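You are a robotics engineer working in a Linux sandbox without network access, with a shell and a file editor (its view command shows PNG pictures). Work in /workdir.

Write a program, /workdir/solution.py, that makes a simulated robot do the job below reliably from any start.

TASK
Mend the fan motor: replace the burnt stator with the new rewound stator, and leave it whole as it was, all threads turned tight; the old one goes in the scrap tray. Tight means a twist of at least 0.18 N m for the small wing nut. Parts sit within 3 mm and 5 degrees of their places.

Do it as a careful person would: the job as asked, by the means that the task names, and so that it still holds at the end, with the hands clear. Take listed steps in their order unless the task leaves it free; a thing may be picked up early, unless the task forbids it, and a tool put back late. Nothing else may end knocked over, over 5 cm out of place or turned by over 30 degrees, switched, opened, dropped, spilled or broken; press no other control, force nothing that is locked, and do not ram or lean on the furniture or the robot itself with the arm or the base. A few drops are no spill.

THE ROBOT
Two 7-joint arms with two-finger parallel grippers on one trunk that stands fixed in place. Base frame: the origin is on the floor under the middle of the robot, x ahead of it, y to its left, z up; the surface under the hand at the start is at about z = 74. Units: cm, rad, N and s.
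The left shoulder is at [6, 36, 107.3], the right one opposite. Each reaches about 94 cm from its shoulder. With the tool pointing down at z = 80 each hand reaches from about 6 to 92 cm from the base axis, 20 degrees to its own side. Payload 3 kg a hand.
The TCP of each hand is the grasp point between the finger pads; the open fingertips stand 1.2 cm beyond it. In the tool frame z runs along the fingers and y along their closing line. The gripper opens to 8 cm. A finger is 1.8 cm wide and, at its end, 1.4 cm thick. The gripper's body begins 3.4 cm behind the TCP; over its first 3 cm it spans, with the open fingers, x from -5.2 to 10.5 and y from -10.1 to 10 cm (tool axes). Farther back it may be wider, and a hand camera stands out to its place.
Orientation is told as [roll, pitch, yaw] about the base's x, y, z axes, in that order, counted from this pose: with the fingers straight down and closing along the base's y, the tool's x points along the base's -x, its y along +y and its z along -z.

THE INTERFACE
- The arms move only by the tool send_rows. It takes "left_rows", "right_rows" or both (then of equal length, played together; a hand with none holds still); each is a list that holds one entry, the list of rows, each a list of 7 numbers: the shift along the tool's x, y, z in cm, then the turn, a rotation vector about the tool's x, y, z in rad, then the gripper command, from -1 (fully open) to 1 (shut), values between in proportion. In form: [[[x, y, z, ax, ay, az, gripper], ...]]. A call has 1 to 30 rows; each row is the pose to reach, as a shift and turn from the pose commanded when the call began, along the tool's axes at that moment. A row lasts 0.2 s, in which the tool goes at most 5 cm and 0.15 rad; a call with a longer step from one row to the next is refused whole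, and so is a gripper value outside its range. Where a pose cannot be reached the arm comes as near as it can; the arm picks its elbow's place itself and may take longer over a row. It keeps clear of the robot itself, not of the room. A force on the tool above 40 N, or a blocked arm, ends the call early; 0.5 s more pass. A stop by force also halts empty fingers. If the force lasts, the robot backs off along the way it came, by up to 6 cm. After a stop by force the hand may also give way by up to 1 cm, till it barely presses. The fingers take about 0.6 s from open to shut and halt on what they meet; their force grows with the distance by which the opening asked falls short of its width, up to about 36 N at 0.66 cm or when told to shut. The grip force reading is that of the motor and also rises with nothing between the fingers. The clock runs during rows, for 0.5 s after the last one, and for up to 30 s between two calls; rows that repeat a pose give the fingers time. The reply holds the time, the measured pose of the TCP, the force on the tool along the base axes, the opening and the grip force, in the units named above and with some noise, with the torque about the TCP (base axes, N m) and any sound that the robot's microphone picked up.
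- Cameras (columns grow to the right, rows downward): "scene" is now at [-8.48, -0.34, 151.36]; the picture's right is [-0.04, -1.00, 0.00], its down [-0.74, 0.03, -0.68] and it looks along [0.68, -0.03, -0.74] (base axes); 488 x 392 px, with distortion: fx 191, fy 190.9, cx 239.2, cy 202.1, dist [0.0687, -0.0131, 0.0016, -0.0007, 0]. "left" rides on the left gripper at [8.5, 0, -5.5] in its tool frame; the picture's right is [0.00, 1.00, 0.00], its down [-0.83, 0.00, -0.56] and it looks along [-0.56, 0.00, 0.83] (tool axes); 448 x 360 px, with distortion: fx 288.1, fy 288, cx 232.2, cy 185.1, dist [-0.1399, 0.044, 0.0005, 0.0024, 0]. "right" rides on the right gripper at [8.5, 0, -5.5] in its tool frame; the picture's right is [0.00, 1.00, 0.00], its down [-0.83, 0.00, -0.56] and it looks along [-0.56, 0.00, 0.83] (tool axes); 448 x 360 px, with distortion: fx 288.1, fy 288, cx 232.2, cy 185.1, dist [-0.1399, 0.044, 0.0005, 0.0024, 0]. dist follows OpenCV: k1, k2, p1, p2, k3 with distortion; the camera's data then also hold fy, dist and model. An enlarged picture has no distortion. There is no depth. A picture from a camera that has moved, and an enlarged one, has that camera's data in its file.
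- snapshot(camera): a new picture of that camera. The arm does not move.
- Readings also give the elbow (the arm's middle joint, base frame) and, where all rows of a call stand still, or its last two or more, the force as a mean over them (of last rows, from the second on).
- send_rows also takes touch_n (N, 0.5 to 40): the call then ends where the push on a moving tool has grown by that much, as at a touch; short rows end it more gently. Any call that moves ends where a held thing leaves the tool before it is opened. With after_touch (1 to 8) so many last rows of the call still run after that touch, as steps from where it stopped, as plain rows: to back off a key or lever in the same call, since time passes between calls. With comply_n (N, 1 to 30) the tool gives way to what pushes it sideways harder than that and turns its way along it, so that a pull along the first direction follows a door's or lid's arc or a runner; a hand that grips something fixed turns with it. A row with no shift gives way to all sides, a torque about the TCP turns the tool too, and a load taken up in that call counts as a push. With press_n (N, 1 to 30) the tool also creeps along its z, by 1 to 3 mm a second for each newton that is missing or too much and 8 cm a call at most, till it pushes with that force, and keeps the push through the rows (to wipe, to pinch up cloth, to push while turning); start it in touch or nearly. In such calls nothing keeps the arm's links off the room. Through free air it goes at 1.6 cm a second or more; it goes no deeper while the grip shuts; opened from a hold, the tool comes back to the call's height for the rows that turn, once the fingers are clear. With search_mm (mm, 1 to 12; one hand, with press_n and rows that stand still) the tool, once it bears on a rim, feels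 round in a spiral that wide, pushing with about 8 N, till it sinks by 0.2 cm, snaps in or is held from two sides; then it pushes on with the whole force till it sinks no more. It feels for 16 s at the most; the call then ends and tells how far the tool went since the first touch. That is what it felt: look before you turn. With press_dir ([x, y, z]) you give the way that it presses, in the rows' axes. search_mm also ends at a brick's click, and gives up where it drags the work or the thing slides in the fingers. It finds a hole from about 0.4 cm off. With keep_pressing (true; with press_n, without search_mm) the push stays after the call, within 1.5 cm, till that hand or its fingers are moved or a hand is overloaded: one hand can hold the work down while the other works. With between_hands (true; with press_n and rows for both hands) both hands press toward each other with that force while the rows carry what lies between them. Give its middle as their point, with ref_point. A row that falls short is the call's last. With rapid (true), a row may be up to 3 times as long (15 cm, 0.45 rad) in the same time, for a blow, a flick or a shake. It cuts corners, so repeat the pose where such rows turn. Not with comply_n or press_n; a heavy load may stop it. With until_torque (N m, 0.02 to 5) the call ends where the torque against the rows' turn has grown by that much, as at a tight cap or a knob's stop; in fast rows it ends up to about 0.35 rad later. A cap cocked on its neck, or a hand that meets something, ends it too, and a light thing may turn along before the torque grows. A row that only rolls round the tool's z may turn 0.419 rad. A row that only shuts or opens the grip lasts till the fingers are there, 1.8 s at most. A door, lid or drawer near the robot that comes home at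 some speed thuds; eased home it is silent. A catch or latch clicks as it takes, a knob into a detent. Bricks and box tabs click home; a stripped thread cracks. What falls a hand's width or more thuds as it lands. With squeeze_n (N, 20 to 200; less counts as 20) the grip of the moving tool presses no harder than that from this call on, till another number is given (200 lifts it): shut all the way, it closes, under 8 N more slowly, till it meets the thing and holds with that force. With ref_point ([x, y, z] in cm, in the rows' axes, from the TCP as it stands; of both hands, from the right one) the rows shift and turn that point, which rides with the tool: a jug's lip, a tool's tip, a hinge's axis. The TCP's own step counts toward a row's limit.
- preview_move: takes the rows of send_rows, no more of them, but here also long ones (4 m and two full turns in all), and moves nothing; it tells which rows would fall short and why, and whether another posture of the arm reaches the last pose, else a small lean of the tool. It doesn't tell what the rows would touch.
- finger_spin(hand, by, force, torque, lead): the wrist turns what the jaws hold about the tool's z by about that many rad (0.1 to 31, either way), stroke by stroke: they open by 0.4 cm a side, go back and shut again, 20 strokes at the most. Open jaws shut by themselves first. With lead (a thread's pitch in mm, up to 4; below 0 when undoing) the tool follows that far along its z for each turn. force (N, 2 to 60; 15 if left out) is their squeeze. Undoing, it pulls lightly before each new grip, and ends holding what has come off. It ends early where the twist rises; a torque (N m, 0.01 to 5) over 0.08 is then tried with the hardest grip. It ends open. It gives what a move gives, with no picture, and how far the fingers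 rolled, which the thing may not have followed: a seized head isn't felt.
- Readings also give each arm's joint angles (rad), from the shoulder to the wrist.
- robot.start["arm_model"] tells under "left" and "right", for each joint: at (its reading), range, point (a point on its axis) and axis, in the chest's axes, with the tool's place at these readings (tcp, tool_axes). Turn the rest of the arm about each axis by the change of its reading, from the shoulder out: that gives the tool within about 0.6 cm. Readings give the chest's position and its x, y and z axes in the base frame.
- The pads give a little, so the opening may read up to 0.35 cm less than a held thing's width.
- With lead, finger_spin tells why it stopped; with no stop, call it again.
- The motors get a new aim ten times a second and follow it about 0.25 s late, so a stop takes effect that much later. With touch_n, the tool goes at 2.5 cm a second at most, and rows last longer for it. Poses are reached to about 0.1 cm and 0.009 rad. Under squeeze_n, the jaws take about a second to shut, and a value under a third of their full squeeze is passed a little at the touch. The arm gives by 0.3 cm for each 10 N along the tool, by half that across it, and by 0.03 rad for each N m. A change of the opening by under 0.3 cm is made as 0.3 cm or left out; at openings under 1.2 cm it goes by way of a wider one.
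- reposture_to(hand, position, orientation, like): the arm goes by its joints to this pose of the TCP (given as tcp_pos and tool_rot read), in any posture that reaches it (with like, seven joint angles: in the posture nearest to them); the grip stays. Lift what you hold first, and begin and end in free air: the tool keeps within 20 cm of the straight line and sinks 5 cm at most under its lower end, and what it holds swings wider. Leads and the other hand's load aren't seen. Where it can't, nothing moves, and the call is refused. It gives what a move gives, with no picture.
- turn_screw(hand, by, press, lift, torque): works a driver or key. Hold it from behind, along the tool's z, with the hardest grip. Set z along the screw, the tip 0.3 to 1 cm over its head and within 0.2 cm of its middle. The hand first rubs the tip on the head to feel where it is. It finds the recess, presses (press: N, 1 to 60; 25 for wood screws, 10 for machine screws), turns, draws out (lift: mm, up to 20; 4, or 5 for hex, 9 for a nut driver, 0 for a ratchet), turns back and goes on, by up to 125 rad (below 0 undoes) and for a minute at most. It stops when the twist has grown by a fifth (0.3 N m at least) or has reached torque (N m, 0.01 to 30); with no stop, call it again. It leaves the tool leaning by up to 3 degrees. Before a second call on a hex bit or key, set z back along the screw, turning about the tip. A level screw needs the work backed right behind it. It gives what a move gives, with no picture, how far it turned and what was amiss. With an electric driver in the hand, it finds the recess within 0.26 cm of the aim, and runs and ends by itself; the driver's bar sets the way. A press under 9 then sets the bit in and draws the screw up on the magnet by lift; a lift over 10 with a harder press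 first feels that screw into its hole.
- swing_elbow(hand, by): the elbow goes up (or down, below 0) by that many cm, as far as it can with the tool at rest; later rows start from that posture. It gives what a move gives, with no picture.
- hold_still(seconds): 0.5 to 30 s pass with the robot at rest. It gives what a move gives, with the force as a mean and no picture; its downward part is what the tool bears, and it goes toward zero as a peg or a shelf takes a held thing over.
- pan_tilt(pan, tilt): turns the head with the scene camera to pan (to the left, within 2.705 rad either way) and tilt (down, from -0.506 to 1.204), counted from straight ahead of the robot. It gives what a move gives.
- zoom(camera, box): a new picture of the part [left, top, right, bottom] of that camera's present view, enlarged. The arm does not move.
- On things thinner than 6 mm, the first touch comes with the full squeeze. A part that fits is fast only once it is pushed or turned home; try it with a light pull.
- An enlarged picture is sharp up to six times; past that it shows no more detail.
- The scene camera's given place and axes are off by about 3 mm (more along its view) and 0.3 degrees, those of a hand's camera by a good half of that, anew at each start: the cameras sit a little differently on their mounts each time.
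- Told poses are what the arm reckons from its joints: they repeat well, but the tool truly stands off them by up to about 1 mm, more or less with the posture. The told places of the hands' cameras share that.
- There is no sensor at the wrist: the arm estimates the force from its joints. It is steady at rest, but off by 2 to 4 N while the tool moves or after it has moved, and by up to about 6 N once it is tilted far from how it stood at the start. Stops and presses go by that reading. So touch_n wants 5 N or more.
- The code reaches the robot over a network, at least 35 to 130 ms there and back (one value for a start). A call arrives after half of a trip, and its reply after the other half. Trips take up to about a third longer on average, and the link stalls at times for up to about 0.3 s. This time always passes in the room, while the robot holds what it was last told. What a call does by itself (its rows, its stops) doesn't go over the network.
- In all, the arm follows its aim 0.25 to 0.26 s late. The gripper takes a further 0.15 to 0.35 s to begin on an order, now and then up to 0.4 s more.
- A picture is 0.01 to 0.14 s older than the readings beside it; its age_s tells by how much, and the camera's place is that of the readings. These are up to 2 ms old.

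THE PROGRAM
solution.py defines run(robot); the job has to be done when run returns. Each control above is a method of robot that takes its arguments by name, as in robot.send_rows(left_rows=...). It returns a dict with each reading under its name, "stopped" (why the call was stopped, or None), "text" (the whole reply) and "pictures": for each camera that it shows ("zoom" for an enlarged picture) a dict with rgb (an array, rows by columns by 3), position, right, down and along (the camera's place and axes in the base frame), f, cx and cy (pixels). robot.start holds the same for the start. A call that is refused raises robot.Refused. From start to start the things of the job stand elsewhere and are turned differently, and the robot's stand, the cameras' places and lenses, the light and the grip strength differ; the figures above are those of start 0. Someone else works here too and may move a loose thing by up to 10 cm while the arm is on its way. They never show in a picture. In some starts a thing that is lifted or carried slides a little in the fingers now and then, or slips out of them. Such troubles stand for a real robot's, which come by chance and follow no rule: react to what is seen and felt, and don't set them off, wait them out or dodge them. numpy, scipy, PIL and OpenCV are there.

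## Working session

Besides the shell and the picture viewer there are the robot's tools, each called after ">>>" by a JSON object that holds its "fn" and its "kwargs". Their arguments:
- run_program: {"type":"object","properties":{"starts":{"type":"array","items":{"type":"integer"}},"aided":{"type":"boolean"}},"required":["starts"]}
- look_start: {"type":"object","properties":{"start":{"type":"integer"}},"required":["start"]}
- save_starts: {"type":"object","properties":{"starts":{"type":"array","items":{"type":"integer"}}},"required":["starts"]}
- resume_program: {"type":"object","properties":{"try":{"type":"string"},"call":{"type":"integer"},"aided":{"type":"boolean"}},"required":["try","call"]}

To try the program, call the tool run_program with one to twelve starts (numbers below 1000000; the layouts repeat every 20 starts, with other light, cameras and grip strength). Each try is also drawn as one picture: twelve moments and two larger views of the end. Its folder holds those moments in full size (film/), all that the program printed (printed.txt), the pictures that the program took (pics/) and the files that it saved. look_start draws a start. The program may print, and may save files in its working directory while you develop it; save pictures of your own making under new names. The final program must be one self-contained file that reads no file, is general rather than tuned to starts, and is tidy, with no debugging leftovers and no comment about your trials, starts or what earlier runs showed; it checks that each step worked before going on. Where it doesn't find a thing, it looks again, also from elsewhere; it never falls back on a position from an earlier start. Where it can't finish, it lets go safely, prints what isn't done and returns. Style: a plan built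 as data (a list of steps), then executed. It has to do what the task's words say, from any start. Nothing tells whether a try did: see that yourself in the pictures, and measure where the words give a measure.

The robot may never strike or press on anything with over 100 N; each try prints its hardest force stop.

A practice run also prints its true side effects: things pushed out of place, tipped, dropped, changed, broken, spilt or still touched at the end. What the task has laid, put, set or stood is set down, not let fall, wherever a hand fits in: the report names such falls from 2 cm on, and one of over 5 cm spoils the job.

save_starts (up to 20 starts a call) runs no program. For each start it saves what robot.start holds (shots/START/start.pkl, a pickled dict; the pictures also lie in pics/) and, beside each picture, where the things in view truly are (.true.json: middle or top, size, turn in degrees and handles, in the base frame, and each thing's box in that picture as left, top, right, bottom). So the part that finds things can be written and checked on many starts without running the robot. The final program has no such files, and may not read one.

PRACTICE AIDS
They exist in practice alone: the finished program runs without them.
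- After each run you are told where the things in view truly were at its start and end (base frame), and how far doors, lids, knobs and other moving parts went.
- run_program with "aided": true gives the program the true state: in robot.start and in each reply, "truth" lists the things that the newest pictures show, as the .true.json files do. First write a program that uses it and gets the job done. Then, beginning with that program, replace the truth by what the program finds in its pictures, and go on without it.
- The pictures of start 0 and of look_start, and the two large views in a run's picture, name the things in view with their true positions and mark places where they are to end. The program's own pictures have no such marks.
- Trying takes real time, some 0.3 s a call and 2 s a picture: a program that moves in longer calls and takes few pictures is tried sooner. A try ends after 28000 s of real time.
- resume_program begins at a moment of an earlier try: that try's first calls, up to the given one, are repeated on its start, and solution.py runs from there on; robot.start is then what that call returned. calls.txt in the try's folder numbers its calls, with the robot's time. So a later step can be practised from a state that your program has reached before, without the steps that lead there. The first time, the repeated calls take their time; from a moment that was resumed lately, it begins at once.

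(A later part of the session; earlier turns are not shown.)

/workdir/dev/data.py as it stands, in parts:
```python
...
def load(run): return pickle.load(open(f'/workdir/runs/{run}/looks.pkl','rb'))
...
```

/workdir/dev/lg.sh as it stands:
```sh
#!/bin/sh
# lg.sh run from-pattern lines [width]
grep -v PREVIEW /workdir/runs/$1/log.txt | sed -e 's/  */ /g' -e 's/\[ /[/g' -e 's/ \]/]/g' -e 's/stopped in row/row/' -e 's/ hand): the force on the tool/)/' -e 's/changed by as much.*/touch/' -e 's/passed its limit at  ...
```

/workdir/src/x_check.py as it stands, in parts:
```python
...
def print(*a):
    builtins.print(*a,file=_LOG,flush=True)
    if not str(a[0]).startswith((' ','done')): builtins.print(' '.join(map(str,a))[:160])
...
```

```bash
cd /workdir; dev/lg.sh 031_start22 '.' 90 200 | grep -v ' bearing ok'; python - <<'EOF'
import pickle
L=pickle.load(open('/workdir/runs/031_start22/looks.pkl','rb'))
for k,l in enumerate(L[:4]):
    print(k,l['clock'],[(t['centre'],t['yaw'],t['tilt']) for t in l['truth'] if t['name'] in('rewound stator',)])
EOF
```

```text
 #0 357.8 l housing ok 0.79 p=[53.51 4.96 74.08] yaw 1 tilt 0.2 d=[0.03 -0.03 0.03] w=7.98 ERR [0.01 -0.04 0.08] yaw -0.0 tt 0
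 386.8 r touch_n=6 p=[53.62 0.71 82.06] yaw=91.0 F=[-1.2 -0.9 0.6] w=0.0 row 6 (right) touch
 slow,touch Fp=[0.8 -2.6 -8.1] Fh=[-0.9 -0.5 -0.4] zh=82.03 zp=82.71 w=3.42 stator [53.4, 4.9, 82.9] yaw -85.0 tilt 1 bearing 81.9 yaw -88.0
 slow,touch Fp=[2.6 -3.2 -8.6] Fh=[0.4 -0.1 1.1] zh=82.02 zp=83.19 w=3.42 stator [53.5, 4.9, 82.9] yaw -85.0 tilt 1 bearing 82.2 yaw -87.0
 slow,touch Fp=[1.5 -1.6 -5.7] Fh=[0.1 0.7 0.7] zh=82.01 zp=83.73 w=3.3 stator [53.5, 4.9, 82.9] yaw -73.0 tilt 1 bearing 82.2 yaw -74.0
 slow16,touch Fp=[1.5 -3. -8.7] Fh=[0.2 1.7 0.9] zh=82.05 zp=83.06 w=3.33 stator [53.4, 4.8, 83.0] yaw -71.0 tilt 2 bearing 82.5 yaw -75.0
 slow16,touch Fp=[3. -1.9 -9.6] Fh=[0.1 0.5 1.] zh=81.98 zp=83.47 w=3.33 stator [53.4, 4.9, 82.9] yaw -69.0 tilt 2 bearing 82.9 yaw -74.0
 slow16,touch Fp=[1.8 -1.9 -11.3] Fh=[0.2 0.4 2.2] zh=82.01 zp=84.01 w=3.33 stator [53.5, 5.0, 82.9] yaw -68.0 tilt 1 bearing 83.4 yaw -74.0
 433.6 r press_n=12 p=[53.62 0.64 81.93] yaw=90.9 F=[-1. -2.2 10.7] w=0.0 
 434.7 l [] p=[53.51 4.88 84.09] yaw=95.3 F=[2.8 -0.4 -4.6] w=3.33 row 3 (right) LIMIT 40 N
 slow,press12 Fp=[2.8 -0.4 -4.6] Fh=[-1.6 0.5 1.] zh=81.95 zp=84.09 w=3.33 stator [53.5, 4.9, 82.9] yaw -65.0 tilt 2 bearing 83.5 yaw -70.0
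 slow,press12 Fp=[3. -2.7 -9.9] Fh=[-1.4 0.6 0.9] zh=81.95 zp=84.24 w=3.33 stator [53.3, 4.9, 82.9] yaw -65.0 tilt 2 bearing 83.7 yaw -75.0
 slow,press12 Fp=[1.1 -2.9 -10.6] Fh=[-0.7 0.8 1.5] zh=81.95 zp=84.74 w=3.33 stator [53.5, 4.9, 82.9] yaw -65.0 tilt 2 bearing 84.2 yaw -74.0
 slow16,press12 Fp=[2.4 -3.6 -11.] Fh=[0.3 -0.2 0.6] zh=81.96 zp=85.25 w=3.33 stator [53.5, 5.0, 82.9] yaw -68.0 tilt 2 bearing 84.7 yaw -75.0
 slow16,press12 Fp=[1.2 -3.1 -9.] Fh=[0.7 1.2 2.2] zh=81.97 zp=85.71 w=3.33 stator [53.4, 5.0, 82.9] yaw -72.0 tilt 1 bearing 85.2 yaw -74.0
 slow16,press12 Fp=[3.1 -4.9 -8.5] Fh=[-0.4 0.1 0.4] zh=81.96 zp=86.20 w=3.33 stator [53.4, 5.0, 82.9] yaw -78.0 tilt 2 bearing 85.7 yaw -74.0
 464.4 r press_n=25 p=[53.84 0.6 81.91] yaw=90.8 F=[-0.9 0. 1.9] w=0.0 row 6 (right) LIMIT 40 N
pull off bearing: the right arm stopped: row 6 (right) LIMIT 40 N
 #14 476.3 l housing ok 0.78 p=[53.44 5.11 74.06] yaw 1 tilt 0.1 d=[-0.07 0.15 0.] w=8.01 ERR [-0.06 -0.09 0.06] yaw -0.4 tt 0
 504.5 r touch_n=6 p=[53.55 0.81 82.05] yaw=90.6 F=[-0.8 1. 3.] w=0.0 row 5 (right) touch
 slow,touch Fp=[2.6 -3.2 -8.8] Fh=[0.3 1.3 3.6] zh=82.01 zp=86.51 w=3.33 stator [53.4, 5.1, 82.9] yaw -70.0 tilt 1 bearing 85.9 yaw -73.0
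 slow,touch Fp=[1.3 -2.8 -8.3] Fh=[0.2 -0.1 2.7] zh=82.02 zp=86.95 w=3.33 stator [53.4, 5.1, 82.9] yaw -74.0 tilt 1 bearing 86.4 yaw -74.0
 slow,touch Fp=[3.3 -1.9 -10.8] Fh=[-0.4 0.8 2.2] zh=82.03 zp=87.43 w=3.33 stator [53.4, 5.1, 82.9] yaw -78.0 tilt 1 bearing 86.9 yaw -74.0
 slow16,touch Fp=[1. -1.1 -9.9] Fh=[0.5 1.2 0.1] zh=82.00 zp=87.92 w=3.33 stator [53.3, 5.1, 82.9] yaw -94.0 tilt 1 bearing 87.3 yaw -73.0
 slow16,touch Fp=[2.6 -1.8 -9.4] Fh=[0.4 -0.5 2.2] zh=82.04 zp=88.47 w=3.33 stator [53.3, 5.1, 82.9] yaw -106.0 tilt 1 bearing 87.9 yaw -74.0
 slow16,touch Fp=[3. -1.2 -6.9] Fh=[1.4 0.3 1.3] zh=82.01 zp=88.90 w=3.33 stator [53.4, 5.1, 82.9] yaw -122.0 tilt 1 bearing 88.3 yaw -73.0
 546.6 r press_n=12 p=[53.56 0.75 81.94] yaw=90.6 F=[-0.3 -1.1 12.2] w=0.0 
 547.4 l [] p=[53.35 5.07 88.94] yaw=91.5 F=[1.5 -1.1 -1.9] w=3.33 row 2 (right) LIMIT 40 N
 slow,press12 Fp=[1.5 -1.1 -1.9] Fh=[1.2 0.5 1.5] zh=81.96 zp=88.94 w=3.33 stator [53.3, 5.1, 82.9] yaw -121.0 tilt 2 bearing 88.4 yaw -73.0
 slow,press12 Fp=[1.8 -2.2 -8.8] Fh=[0.3 -0.3 1.2] zh=81.98 zp=89.18 w=3.33 stator [53.3, 5.1, 82.9] yaw -123.0 tilt 2 bearing 88.6 yaw -74.0
 slow,press12 Fp=[0.6 -1.4 0.6] Fh=[0. 1.4 3.7] zh=82.01 zp=89.90 w=3.33 stator [53.3, 5.2, 82.9] yaw -126.0 tilt 1 bearing 89.4 yaw -74.0
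 slow16,press12 Fp=[2.9 -2.8 0.9] Fh=[0.8 0. 3.6] zh=82.01 zp=90.28 w=3.33 stator [53.3, 5.2, 82.9] yaw -125.0 tilt 1 bearing 89.8 yaw -74.0
 choose bearing left yaw 91 -> [-15. 40. 74.06] yaw 91 0.1s
 580.7 l touch_n=6 p=[38.44 45.31 75.52] yaw=91.1 F=[1.2 -1.1 1.2] w=3.33 row 7 (left) touch
done: 0 pull off bearing t=583.2 calls=112
0 357.8 [([47.1, 31.9, 82.5], -113.0, 0)]
1 367.3 [([47.1, 31.9, 82.4], -113.0, 0)]
2 399.5 [([47.1, 31.9, 82.4], -113.0, 0)]
3 405.0 [([47.1, 31.9, 82.4], -113.0, 0)]
```

```bash
cd /workdir && ls && wc -l src/*
```

```text
__pycache__
dev
m.png
m2.png
pics
runs
shots
solution.py
src
start0
summ.py
  266 src/a_core.py
   88 src/b_shapes.py
  393 src/c_vision.py
  905 src/d_job.py
  109 src/x_check.py
  151 src/x_truth.py
 1912 total
```

```bash
cd /workdir && cat src/a_core.py
```

```text
"""Mend the fan motor: strip it, swap the burnt stator for the rewound one, and build it up again.

Lengths are in cm and angles in rad. Poses are in the robot's base frame unless said otherwise.
"""
from dataclasses import dataclass

import cv2
import numpy as np
from scipy.spatial.transform import Rotation

DEG = np.pi / 180
FINGERS_DOWN = np.diag([-1.0, 1.0, -1.0])


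class Trouble(Exception):
    """A step did not work out and may be tried again."""


# ---------------------------------------------------------------- geometry

def vec(*values):
    return np.array(values, float)


def up(height):
    return vec(0, 0, height)


def level(point):
    return point * vec(1, 1, 0)


def toward(angle):
    return vec(np.cos(angle), np.sin(angle), 0)


def wrap(angle, middle=0.0, period=2 * np.pi):
    """The angle, shifted by whole periods to lie nearest to middle."""
    return (angle - middle + period / 2) % period + middle - period / 2


def spin(rotvec):
    return Rotation.from_rotvec(rotvec).as_matrix()


def rotvec(matrix):
    return Rotation.from_matrix(matrix).as_rotvec()


def norm(vector):
    return np.linalg.norm(vector, axis=-1)


def first(option):
    return option[0]


class Pose:
    def __init__(self, p=(0, 0, 0), R=np.eye(3)):
        self.p, self.R = vec(*p), R

    def __matmul__(self, other):
        if isinstance(other, Pose):
            return Pose(self @ other.p, self.R @ other.R)
        return other @ self.R.T + self.p

    def inv(self):
        return Pose(-self.R.T @ self.p, self.R.T)

    def moved(self, shift):
        return Pose(self.p + shift, self.R)

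    def turned(self, angle, pivot=None):
        """Turned about the vertical through the pivot."""
        pivot = self.p if pivot is None else pivot
        return Pose(pivot + spin(up(angle)) @ (self.p - pivot), spin(up(angle)) @ self.R)

    def blend(self, other, share):
        return Pose(self.p + share * (other.p - self.p), spin(share * rotvec(other.R @ self.R.T)) @ self.R)

    def gap(self, other):
        return norm(other.p - self.p), norm(rotvec(other.R @ self.R.T))

    @property
    def yaw(self):
        return np.arctan2(-self.R[0, 1], self.R[1, 1])

    @property
    def tilt(self):
        return np.arccos(np.clip(self.R[2, 2], -1, 1))


def upright(p, yaw=0.0):
    return Pose(p, spin(up(yaw)))


def hand_pose(p, yaw=0.0, lean=0.0):
    """A tool pose with a level closing line. A lean above 0 brings the camera over the fingertips."""
    return Pose(p, spin(up(yaw)) @ FINGERS_DOWN @ spin((0, lean, 0)))


def box_points(low, high, spacing=0.5):
    """Points on the faces of a box."""
    axes = [np.linspace(a, b, int(abs(b - a) / spacing) + 2) for a, b in zip(low, high)]
    points = np.stack(np.meshgrid(*axes), -1).reshape(-1, 3)
    return points[(np.isclose(points, low) | np.isclose(points, high)).any(1)]


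# ---------------------------------------------------------------- the arms

HAND_BODY = np.vstack([
    box_points((-1.9, -10.1, -5.0), (1.9, 10.1, -3.4)),
    box_points((-2.4, -10.3, -7.5), (2.4, 10.3, -5.0)),
    box_points((-3.2, -10.4, -12.0), (3.2, 10.4, -7.5), 1.0),
    box_points((-5.2, -1.8, -8.2), (-2.0, 1.8, -4.5)),
    box_points((7.2, -1.8, -8.2), (10.5, 1.8, -4.8)),
    box_points((2.0, -1.0, -9.5), (7.2, 1.0, -6.5)),
    box_points((-4.4, -4.4, -24.0), (4.4, 4.4, -10.7), 1.0)])
GIVE = 0.045
FINGER = np.vstack([box_points((-0.9, 0, -0.6), (0.9, 1.4, 0.3)), box_points((-1.0, 0.3, -3.4), (1.0, 2.4, -1.2))])


def hand_points(opening):
    """The hand's surface in the tool frame, without the very tips, which are meant to come close."""
    finger = FINGER + (0, opening / 2, 0)
    return np.vstack([HAND_BODY, finger, finger * (1, -1, 1)])


def tip_depth(pose):
    """How far the lowest corner of a fingertip lies under the TCP."""
    return 0.9 * abs(pose.R[2, 0]) + 1.2 * abs(pose.R[2, 2])


class Link:
    """The robot, with its newest readings."""

    def __init__(self, robot):
        self.robot, self.readings = robot, robot.start

    def call(self, name, **arguments):
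        try:
            reply = getattr(self.robot, name)(**arguments)
        except self.robot.Refused as refusal:
            raise Trouble(f'{name} was refused: {refusal}')
        if 'left_tcp_pos' in reply:
            self.readings = reply
        return reply


class Arm:
    def __init__(self, link, side):
        self.link, self.side = link, side
        self.sign = 1 if side == 'left' else -1
        self.shoulder = vec(6, 36 * self.sign, 107.3)
        self.home = hand_pose((40, 40 * self.sign, 104))
        self.opening = 8.0
        self.load, self.hold, self.load_width = None, None, 0.0

    def read(self, name):
        return self.link.readings[f'{self.side}_{name}']

    @property
    def pose(self):
        return Pose(self.read('tcp_pos'), Rotation.from_euler('xyz', self.read('tool_rot')).as_matrix() @ FINGERS_DOWN)

    @property
    def width(self):
        return self.read('grip_width')

    @property
    def force(self):
        return vec(*self.read('wrist_force'))

    @property
    def twist(self):
        return self.read('ft_torque')[2]

    def yaw_of(self, pose):
        """The pose's yaw, counted the way round that the wrist can go."""
        return wrap(pose.yaw, -50 * DEG * self.sign)

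    def route(self, start, goal, spacing=1.0, turn=5 * DEG):
        """Poses on the straight line from start to goal that keep the wrist within its range."""
        yaws = self.yaw_of(start), self.yaw_of(goal)
        start, goal = start.turned(-yaws[0]), goal.turned(-yaws[1])
        far, bent = start.gap(goal)
        count = int(max(far / spacing, (bent + abs(yaws[1] - yaws[0])) / turn)) + 1
        return [start.blend(goal, s).turned(yaws[0] + s * (yaws[1] - yaws[0])) for s in np.linspace(0, 1, count + 1)]

    def rows(self, poses):
        here, rows, turn = self.pose.inv(), [], np.zeros(3)
        for step in (here @ pose for pose in poses):
            short = rotvec(step.R)
            long = short * (1 - 2 * np.pi / max(norm(short), 1e-9))
            turn = short if norm(short - turn) <= norm(long - turn) else long
            rows.append([float(x) for x in (*step.p, *turn, 1 - self.opening / 4)])
        return {f'{self.side}_rows': [rows]}

    def reaches(self, goals):
        """Whether the arm can go through these poses, one after the other."""
        poses = [self.pose]
        for goal in goals:
            poses += self.route(poses[-1], goal, 40, 70 * DEG)[1:]
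        return 'every row is in reach' in self.link.call('preview_move', **self.rows(poses[1:31]))['text']

    def send(self, poses, **options):
        """One call of send_rows. Tells whether it ended at the touch or twist that was asked for."""
        stop = self.link.call('send_rows', **self.rows(poses), **options)['stopped']
        if self.load and abs(self.width - self.load_width) > 0.45:
            self.load_width = self.width
            raise Trouble(f'the {self.load.name} slipped in the fingers')
        if stop and not ('as was asked' in stop or 'search_mm' in options):
            raise Trouble(f'the {self.side} arm stopped: {stop[:100]}')
        return bool(stop)

    def follow(self, poses, step=4.0, turn=0.13, slack=1.2, **options):
        """Goes through the poses, in rows no longer than step. Tells whether a touch ended it."""
        rows, last = [], self.pose
        for pose in poses:
            far, bent = last.gap(pose)
            count = int(max(far / step, bent / turn)) + 1
            rows += [last.blend(pose, (k + 1) / count) for k in range(count)]
            last = pose
        while rows:
            count = next((k for k, row in enumerate(rows) if k == 30 or self.pose.gap(row)[1] > 2.5), len(rows))
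            batch, rows = rows[:count], rows[count:]
            if self.send(batch, **options):
                return True
            far, bent = self.pose.gap(batch[-1])
            if far > slack or bent > slack * 3.5 * DEG:
                raise Trouble(f'the {self.side} arm fell short by {far:.1f} cm and {bent / DEG:.0f} degrees')
        return False

    def go(self, pose, step=4.0, **options):
        return self.follow([pose], step, **options)

    def shift(self, by, step=2.0, **options):
        return self.go(self.pose.moved(by), step, **options)

    def settle(self, pose, within=0.04):
        """Works off what friction in the joints has left of a move."""
        for _ in range(4):
            far, bent = self.pose.gap(pose)
            if far < within and bent < 0.3 * DEG:
                return
            if self.go(pose, 1.0, touch_n=10):
                raise Trouble(f'the {self.side} hand met something')

    def ease(self):
        """Gives way till the hand no longer pushes or pulls."""
        if abs(self.force[2]) > 5:
            self.shift(up(self.force[2] * GIVE), 0.4, slack=2.5)

    def take(self, thing):
        self.load, self.hold, self.load_width = thing, thing.pose.inv() @ self.pose, self.width

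    def set_fingers(self, opening):
        self.opening = opening
        self.send([self.pose])

    def press(self, newtons, rows=6, **options):
        """Pushes straight down with that force."""
        down = [float(x) for x in self.pose.R.T @ up(-1)]
        self.send([self.pose] * rows, press_n=newtons, press_dir=down, **options)
```

```bash
cd /workdir && cat src/b_shapes.py
```

```text
# ---------------------------------------------------------------- the things

STUD_ANGLES = (0.0, 120 * DEG, 240 * DEG)
STUD_RADIUS = 8.0
STUD_TOP = 9.8
SHAFT_TOP = 11.7
CORE_TOP = 3.5
CAN = 3.05
NUT_SEAT, NUT_FREE, PITCH, THREAD = 8.5, 9.1, 0.1, 6.0
LEAN = 45 * DEG


class Spread:
    """How far a thing may be from where it is expected: sideways, in height, in tilt and in yaw."""

    def __init__(self, aside, height, tilt, yaw):
        self.aside, self.height, self.tilt, self.yaw = aside, height, tilt * DEG, yaw * DEG


ROUGH, RESTING, FLAT = Spread(2.5, 2.0, 4, 15), Spread(1.0, 0.3, 3, 12), Spread(3.0, 0.1, 0.3, 90)
HELD, SLIPPED, SLIDING = Spread(0.6, 0.7, 8, 8), Spread(1.2, 1.2, 35, 25), Spread(0.4, 2.0, 3, 0)
CREPT, SHIFTED, SPUN = Spread(2.0, 0.2, 1, 15), Spread(2.0, 0.2, 1, 0), Spread(1.1, 0.7, 1, 90)


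@dataclass
class Shape:
    """The room a kind of thing takes, how it is held, and where it goes in the motor."""
    columns: list             # upright cylinders: x, y, radius, top
    grip: tuple = None        # the TCP's place on it
    grip_width: float = 0.0
    opening: float = 0.0      # of the fingers as they come down
    grip_yaws: tuple = None   # None where any will do
    lean: float = 0.0         # of the hand
    seat: float = 0.0         # its height in the motor
    entry: float = 0.0        # the height at which it comes free
    rests: tuple = (0,)       # tilts in degrees at which it may lie
    waist: tuple = None       # where it is taken when it has fallen over


def studs(radius, top):
    return [(*(STUD_RADIUS * toward(angle))[:2], radius, top) for angle in STUD_ANGLES]


SHAPES = {
    'housing': Shape([(0, 0, 9.0, 5.2), (0, 0, 6.9, 6.6), (0, 11, 2.2, 2.5), (0, -11, 2.2, 2.5), *studs(0.3, STUD_TOP)]),
    'stator': Shape([(0, 0, 5.2, CORE_TOP), (0, 0, 0.75, SHAFT_TOP)], (0, 0, 10.2), 1.5, 4.0, seat=3.0, entry=6.8, rests=(0, 18)),
    'bearing': Shape([(0, 0, 1.75, 1.1)], (0, 0, 1.58), 3.4, 5.2, lean=LEAN, seat=7.2, entry=14.7),
    'ring': Shape([(0, 0, 1.5, 0.7)], (0, 0, 1.58), 2.9, 4.8, lean=LEAN, seat=8.3, entry=14.7),
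    'cover': Shape([(0, 0, 7.2, 3.5), (0, 0, 2.3, 5.0), *studs(1.0, 3.3)], (0, 0, 4.95), 4.55, 6.5, lean=LEAN, seat=5.2, entry=11.2),
    'capacitor': Shape([(0, 0, 1.2, 1.3), (CAN, 0, 1.45, 5.2)], (CAN, 0, 3.4), 2.7, 4.6, (0.0,), seat=10.2, entry=14.7,
                       rests=(0, 90, -90, 180), waist=(CAN, 0, 3.8)),
    'nut': Shape([(0, 0, 1.7, 1.8)], (0, 0, 2.0), 3.3, 4.6, (90 * DEG, -90 * DEG), seat=NUT_SEAT, entry=STUD_TOP,
                 rests=(0, 92, 118, 180), waist=(0, 0, 1.2)),
    'tray': Shape([(0, 0, 8, 0.4), *[(x, y, 2.0, 3.0) for x in np.arange(-6, 7, 2) for y in np.arange(-6.5, 7, 1.85) if max(abs(x), abs(y)) > 5.9]]),
    'leaflet': Shape([(x + 1.5, y, 1.5, min(2 * x + 1.5, 26.5)) for x in np.arange(0, 18, 1.5) for y in range(-20, 21, 2)]),
    'block': Shape([(0, 0, 7.8, 2.6)]),
    'lump': Shape([(0, 0, 3.5, 2.6)]),
}


class Thing:
    def __init__(self, name, kind, pose, mounted=False):
        self.name, self.kind, self.shape = name, kind, SHAPES[kind]
        self.pose, self.spread, self.mounted = pose, ROUGH, mounted

    def underside(self):
        """Points all over the thing's footprint, in its own frame."""
        turn = np.array([toward(a) for a in np.arange(0, 2 * np.pi, 0.15)])
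        return np.vstack([(x, y, 0) + r * turn for x, y, radius, _ in self.shape.columns for r in np.arange(radius, 0, -0.6)])


class Terrain:
    """The heights of everything on the bench, each thing grown sideways by its margin."""
    CELL, LOW, CELLS = 0.2, vec(-10, -100), (650, 1000)

    def __init__(self, margins, table):
        self.height = np.full(self.CELLS, table, np.float32)
        columns = [(thing.pose @ vec(x, y, top), radius + margin) for thing, margin in margins.items() for x, y, radius, top in thing.shape.columns]
        for top, radius in sorted(columns, key=lambda column: column[0][2]):
            row, column = np.round((top[:2] - self.LOW) / self.CELL).astype(int)
            cv2.circle(self.height, (int(column), int(row)), round(radius / self.CELL), float(max(top[2], table)), -1)

    def overlap(self, points):
        """How far the points would have to rise to be above it all."""
        cells = np.clip(np.round((points[:, :2] - self.LOW) / self.CELL).astype(int), 0, np.array(self.CELLS) - 1)
        return float((self.height[cells[:, 0], cells[:, 1]] - points[:, 2]).max())
```

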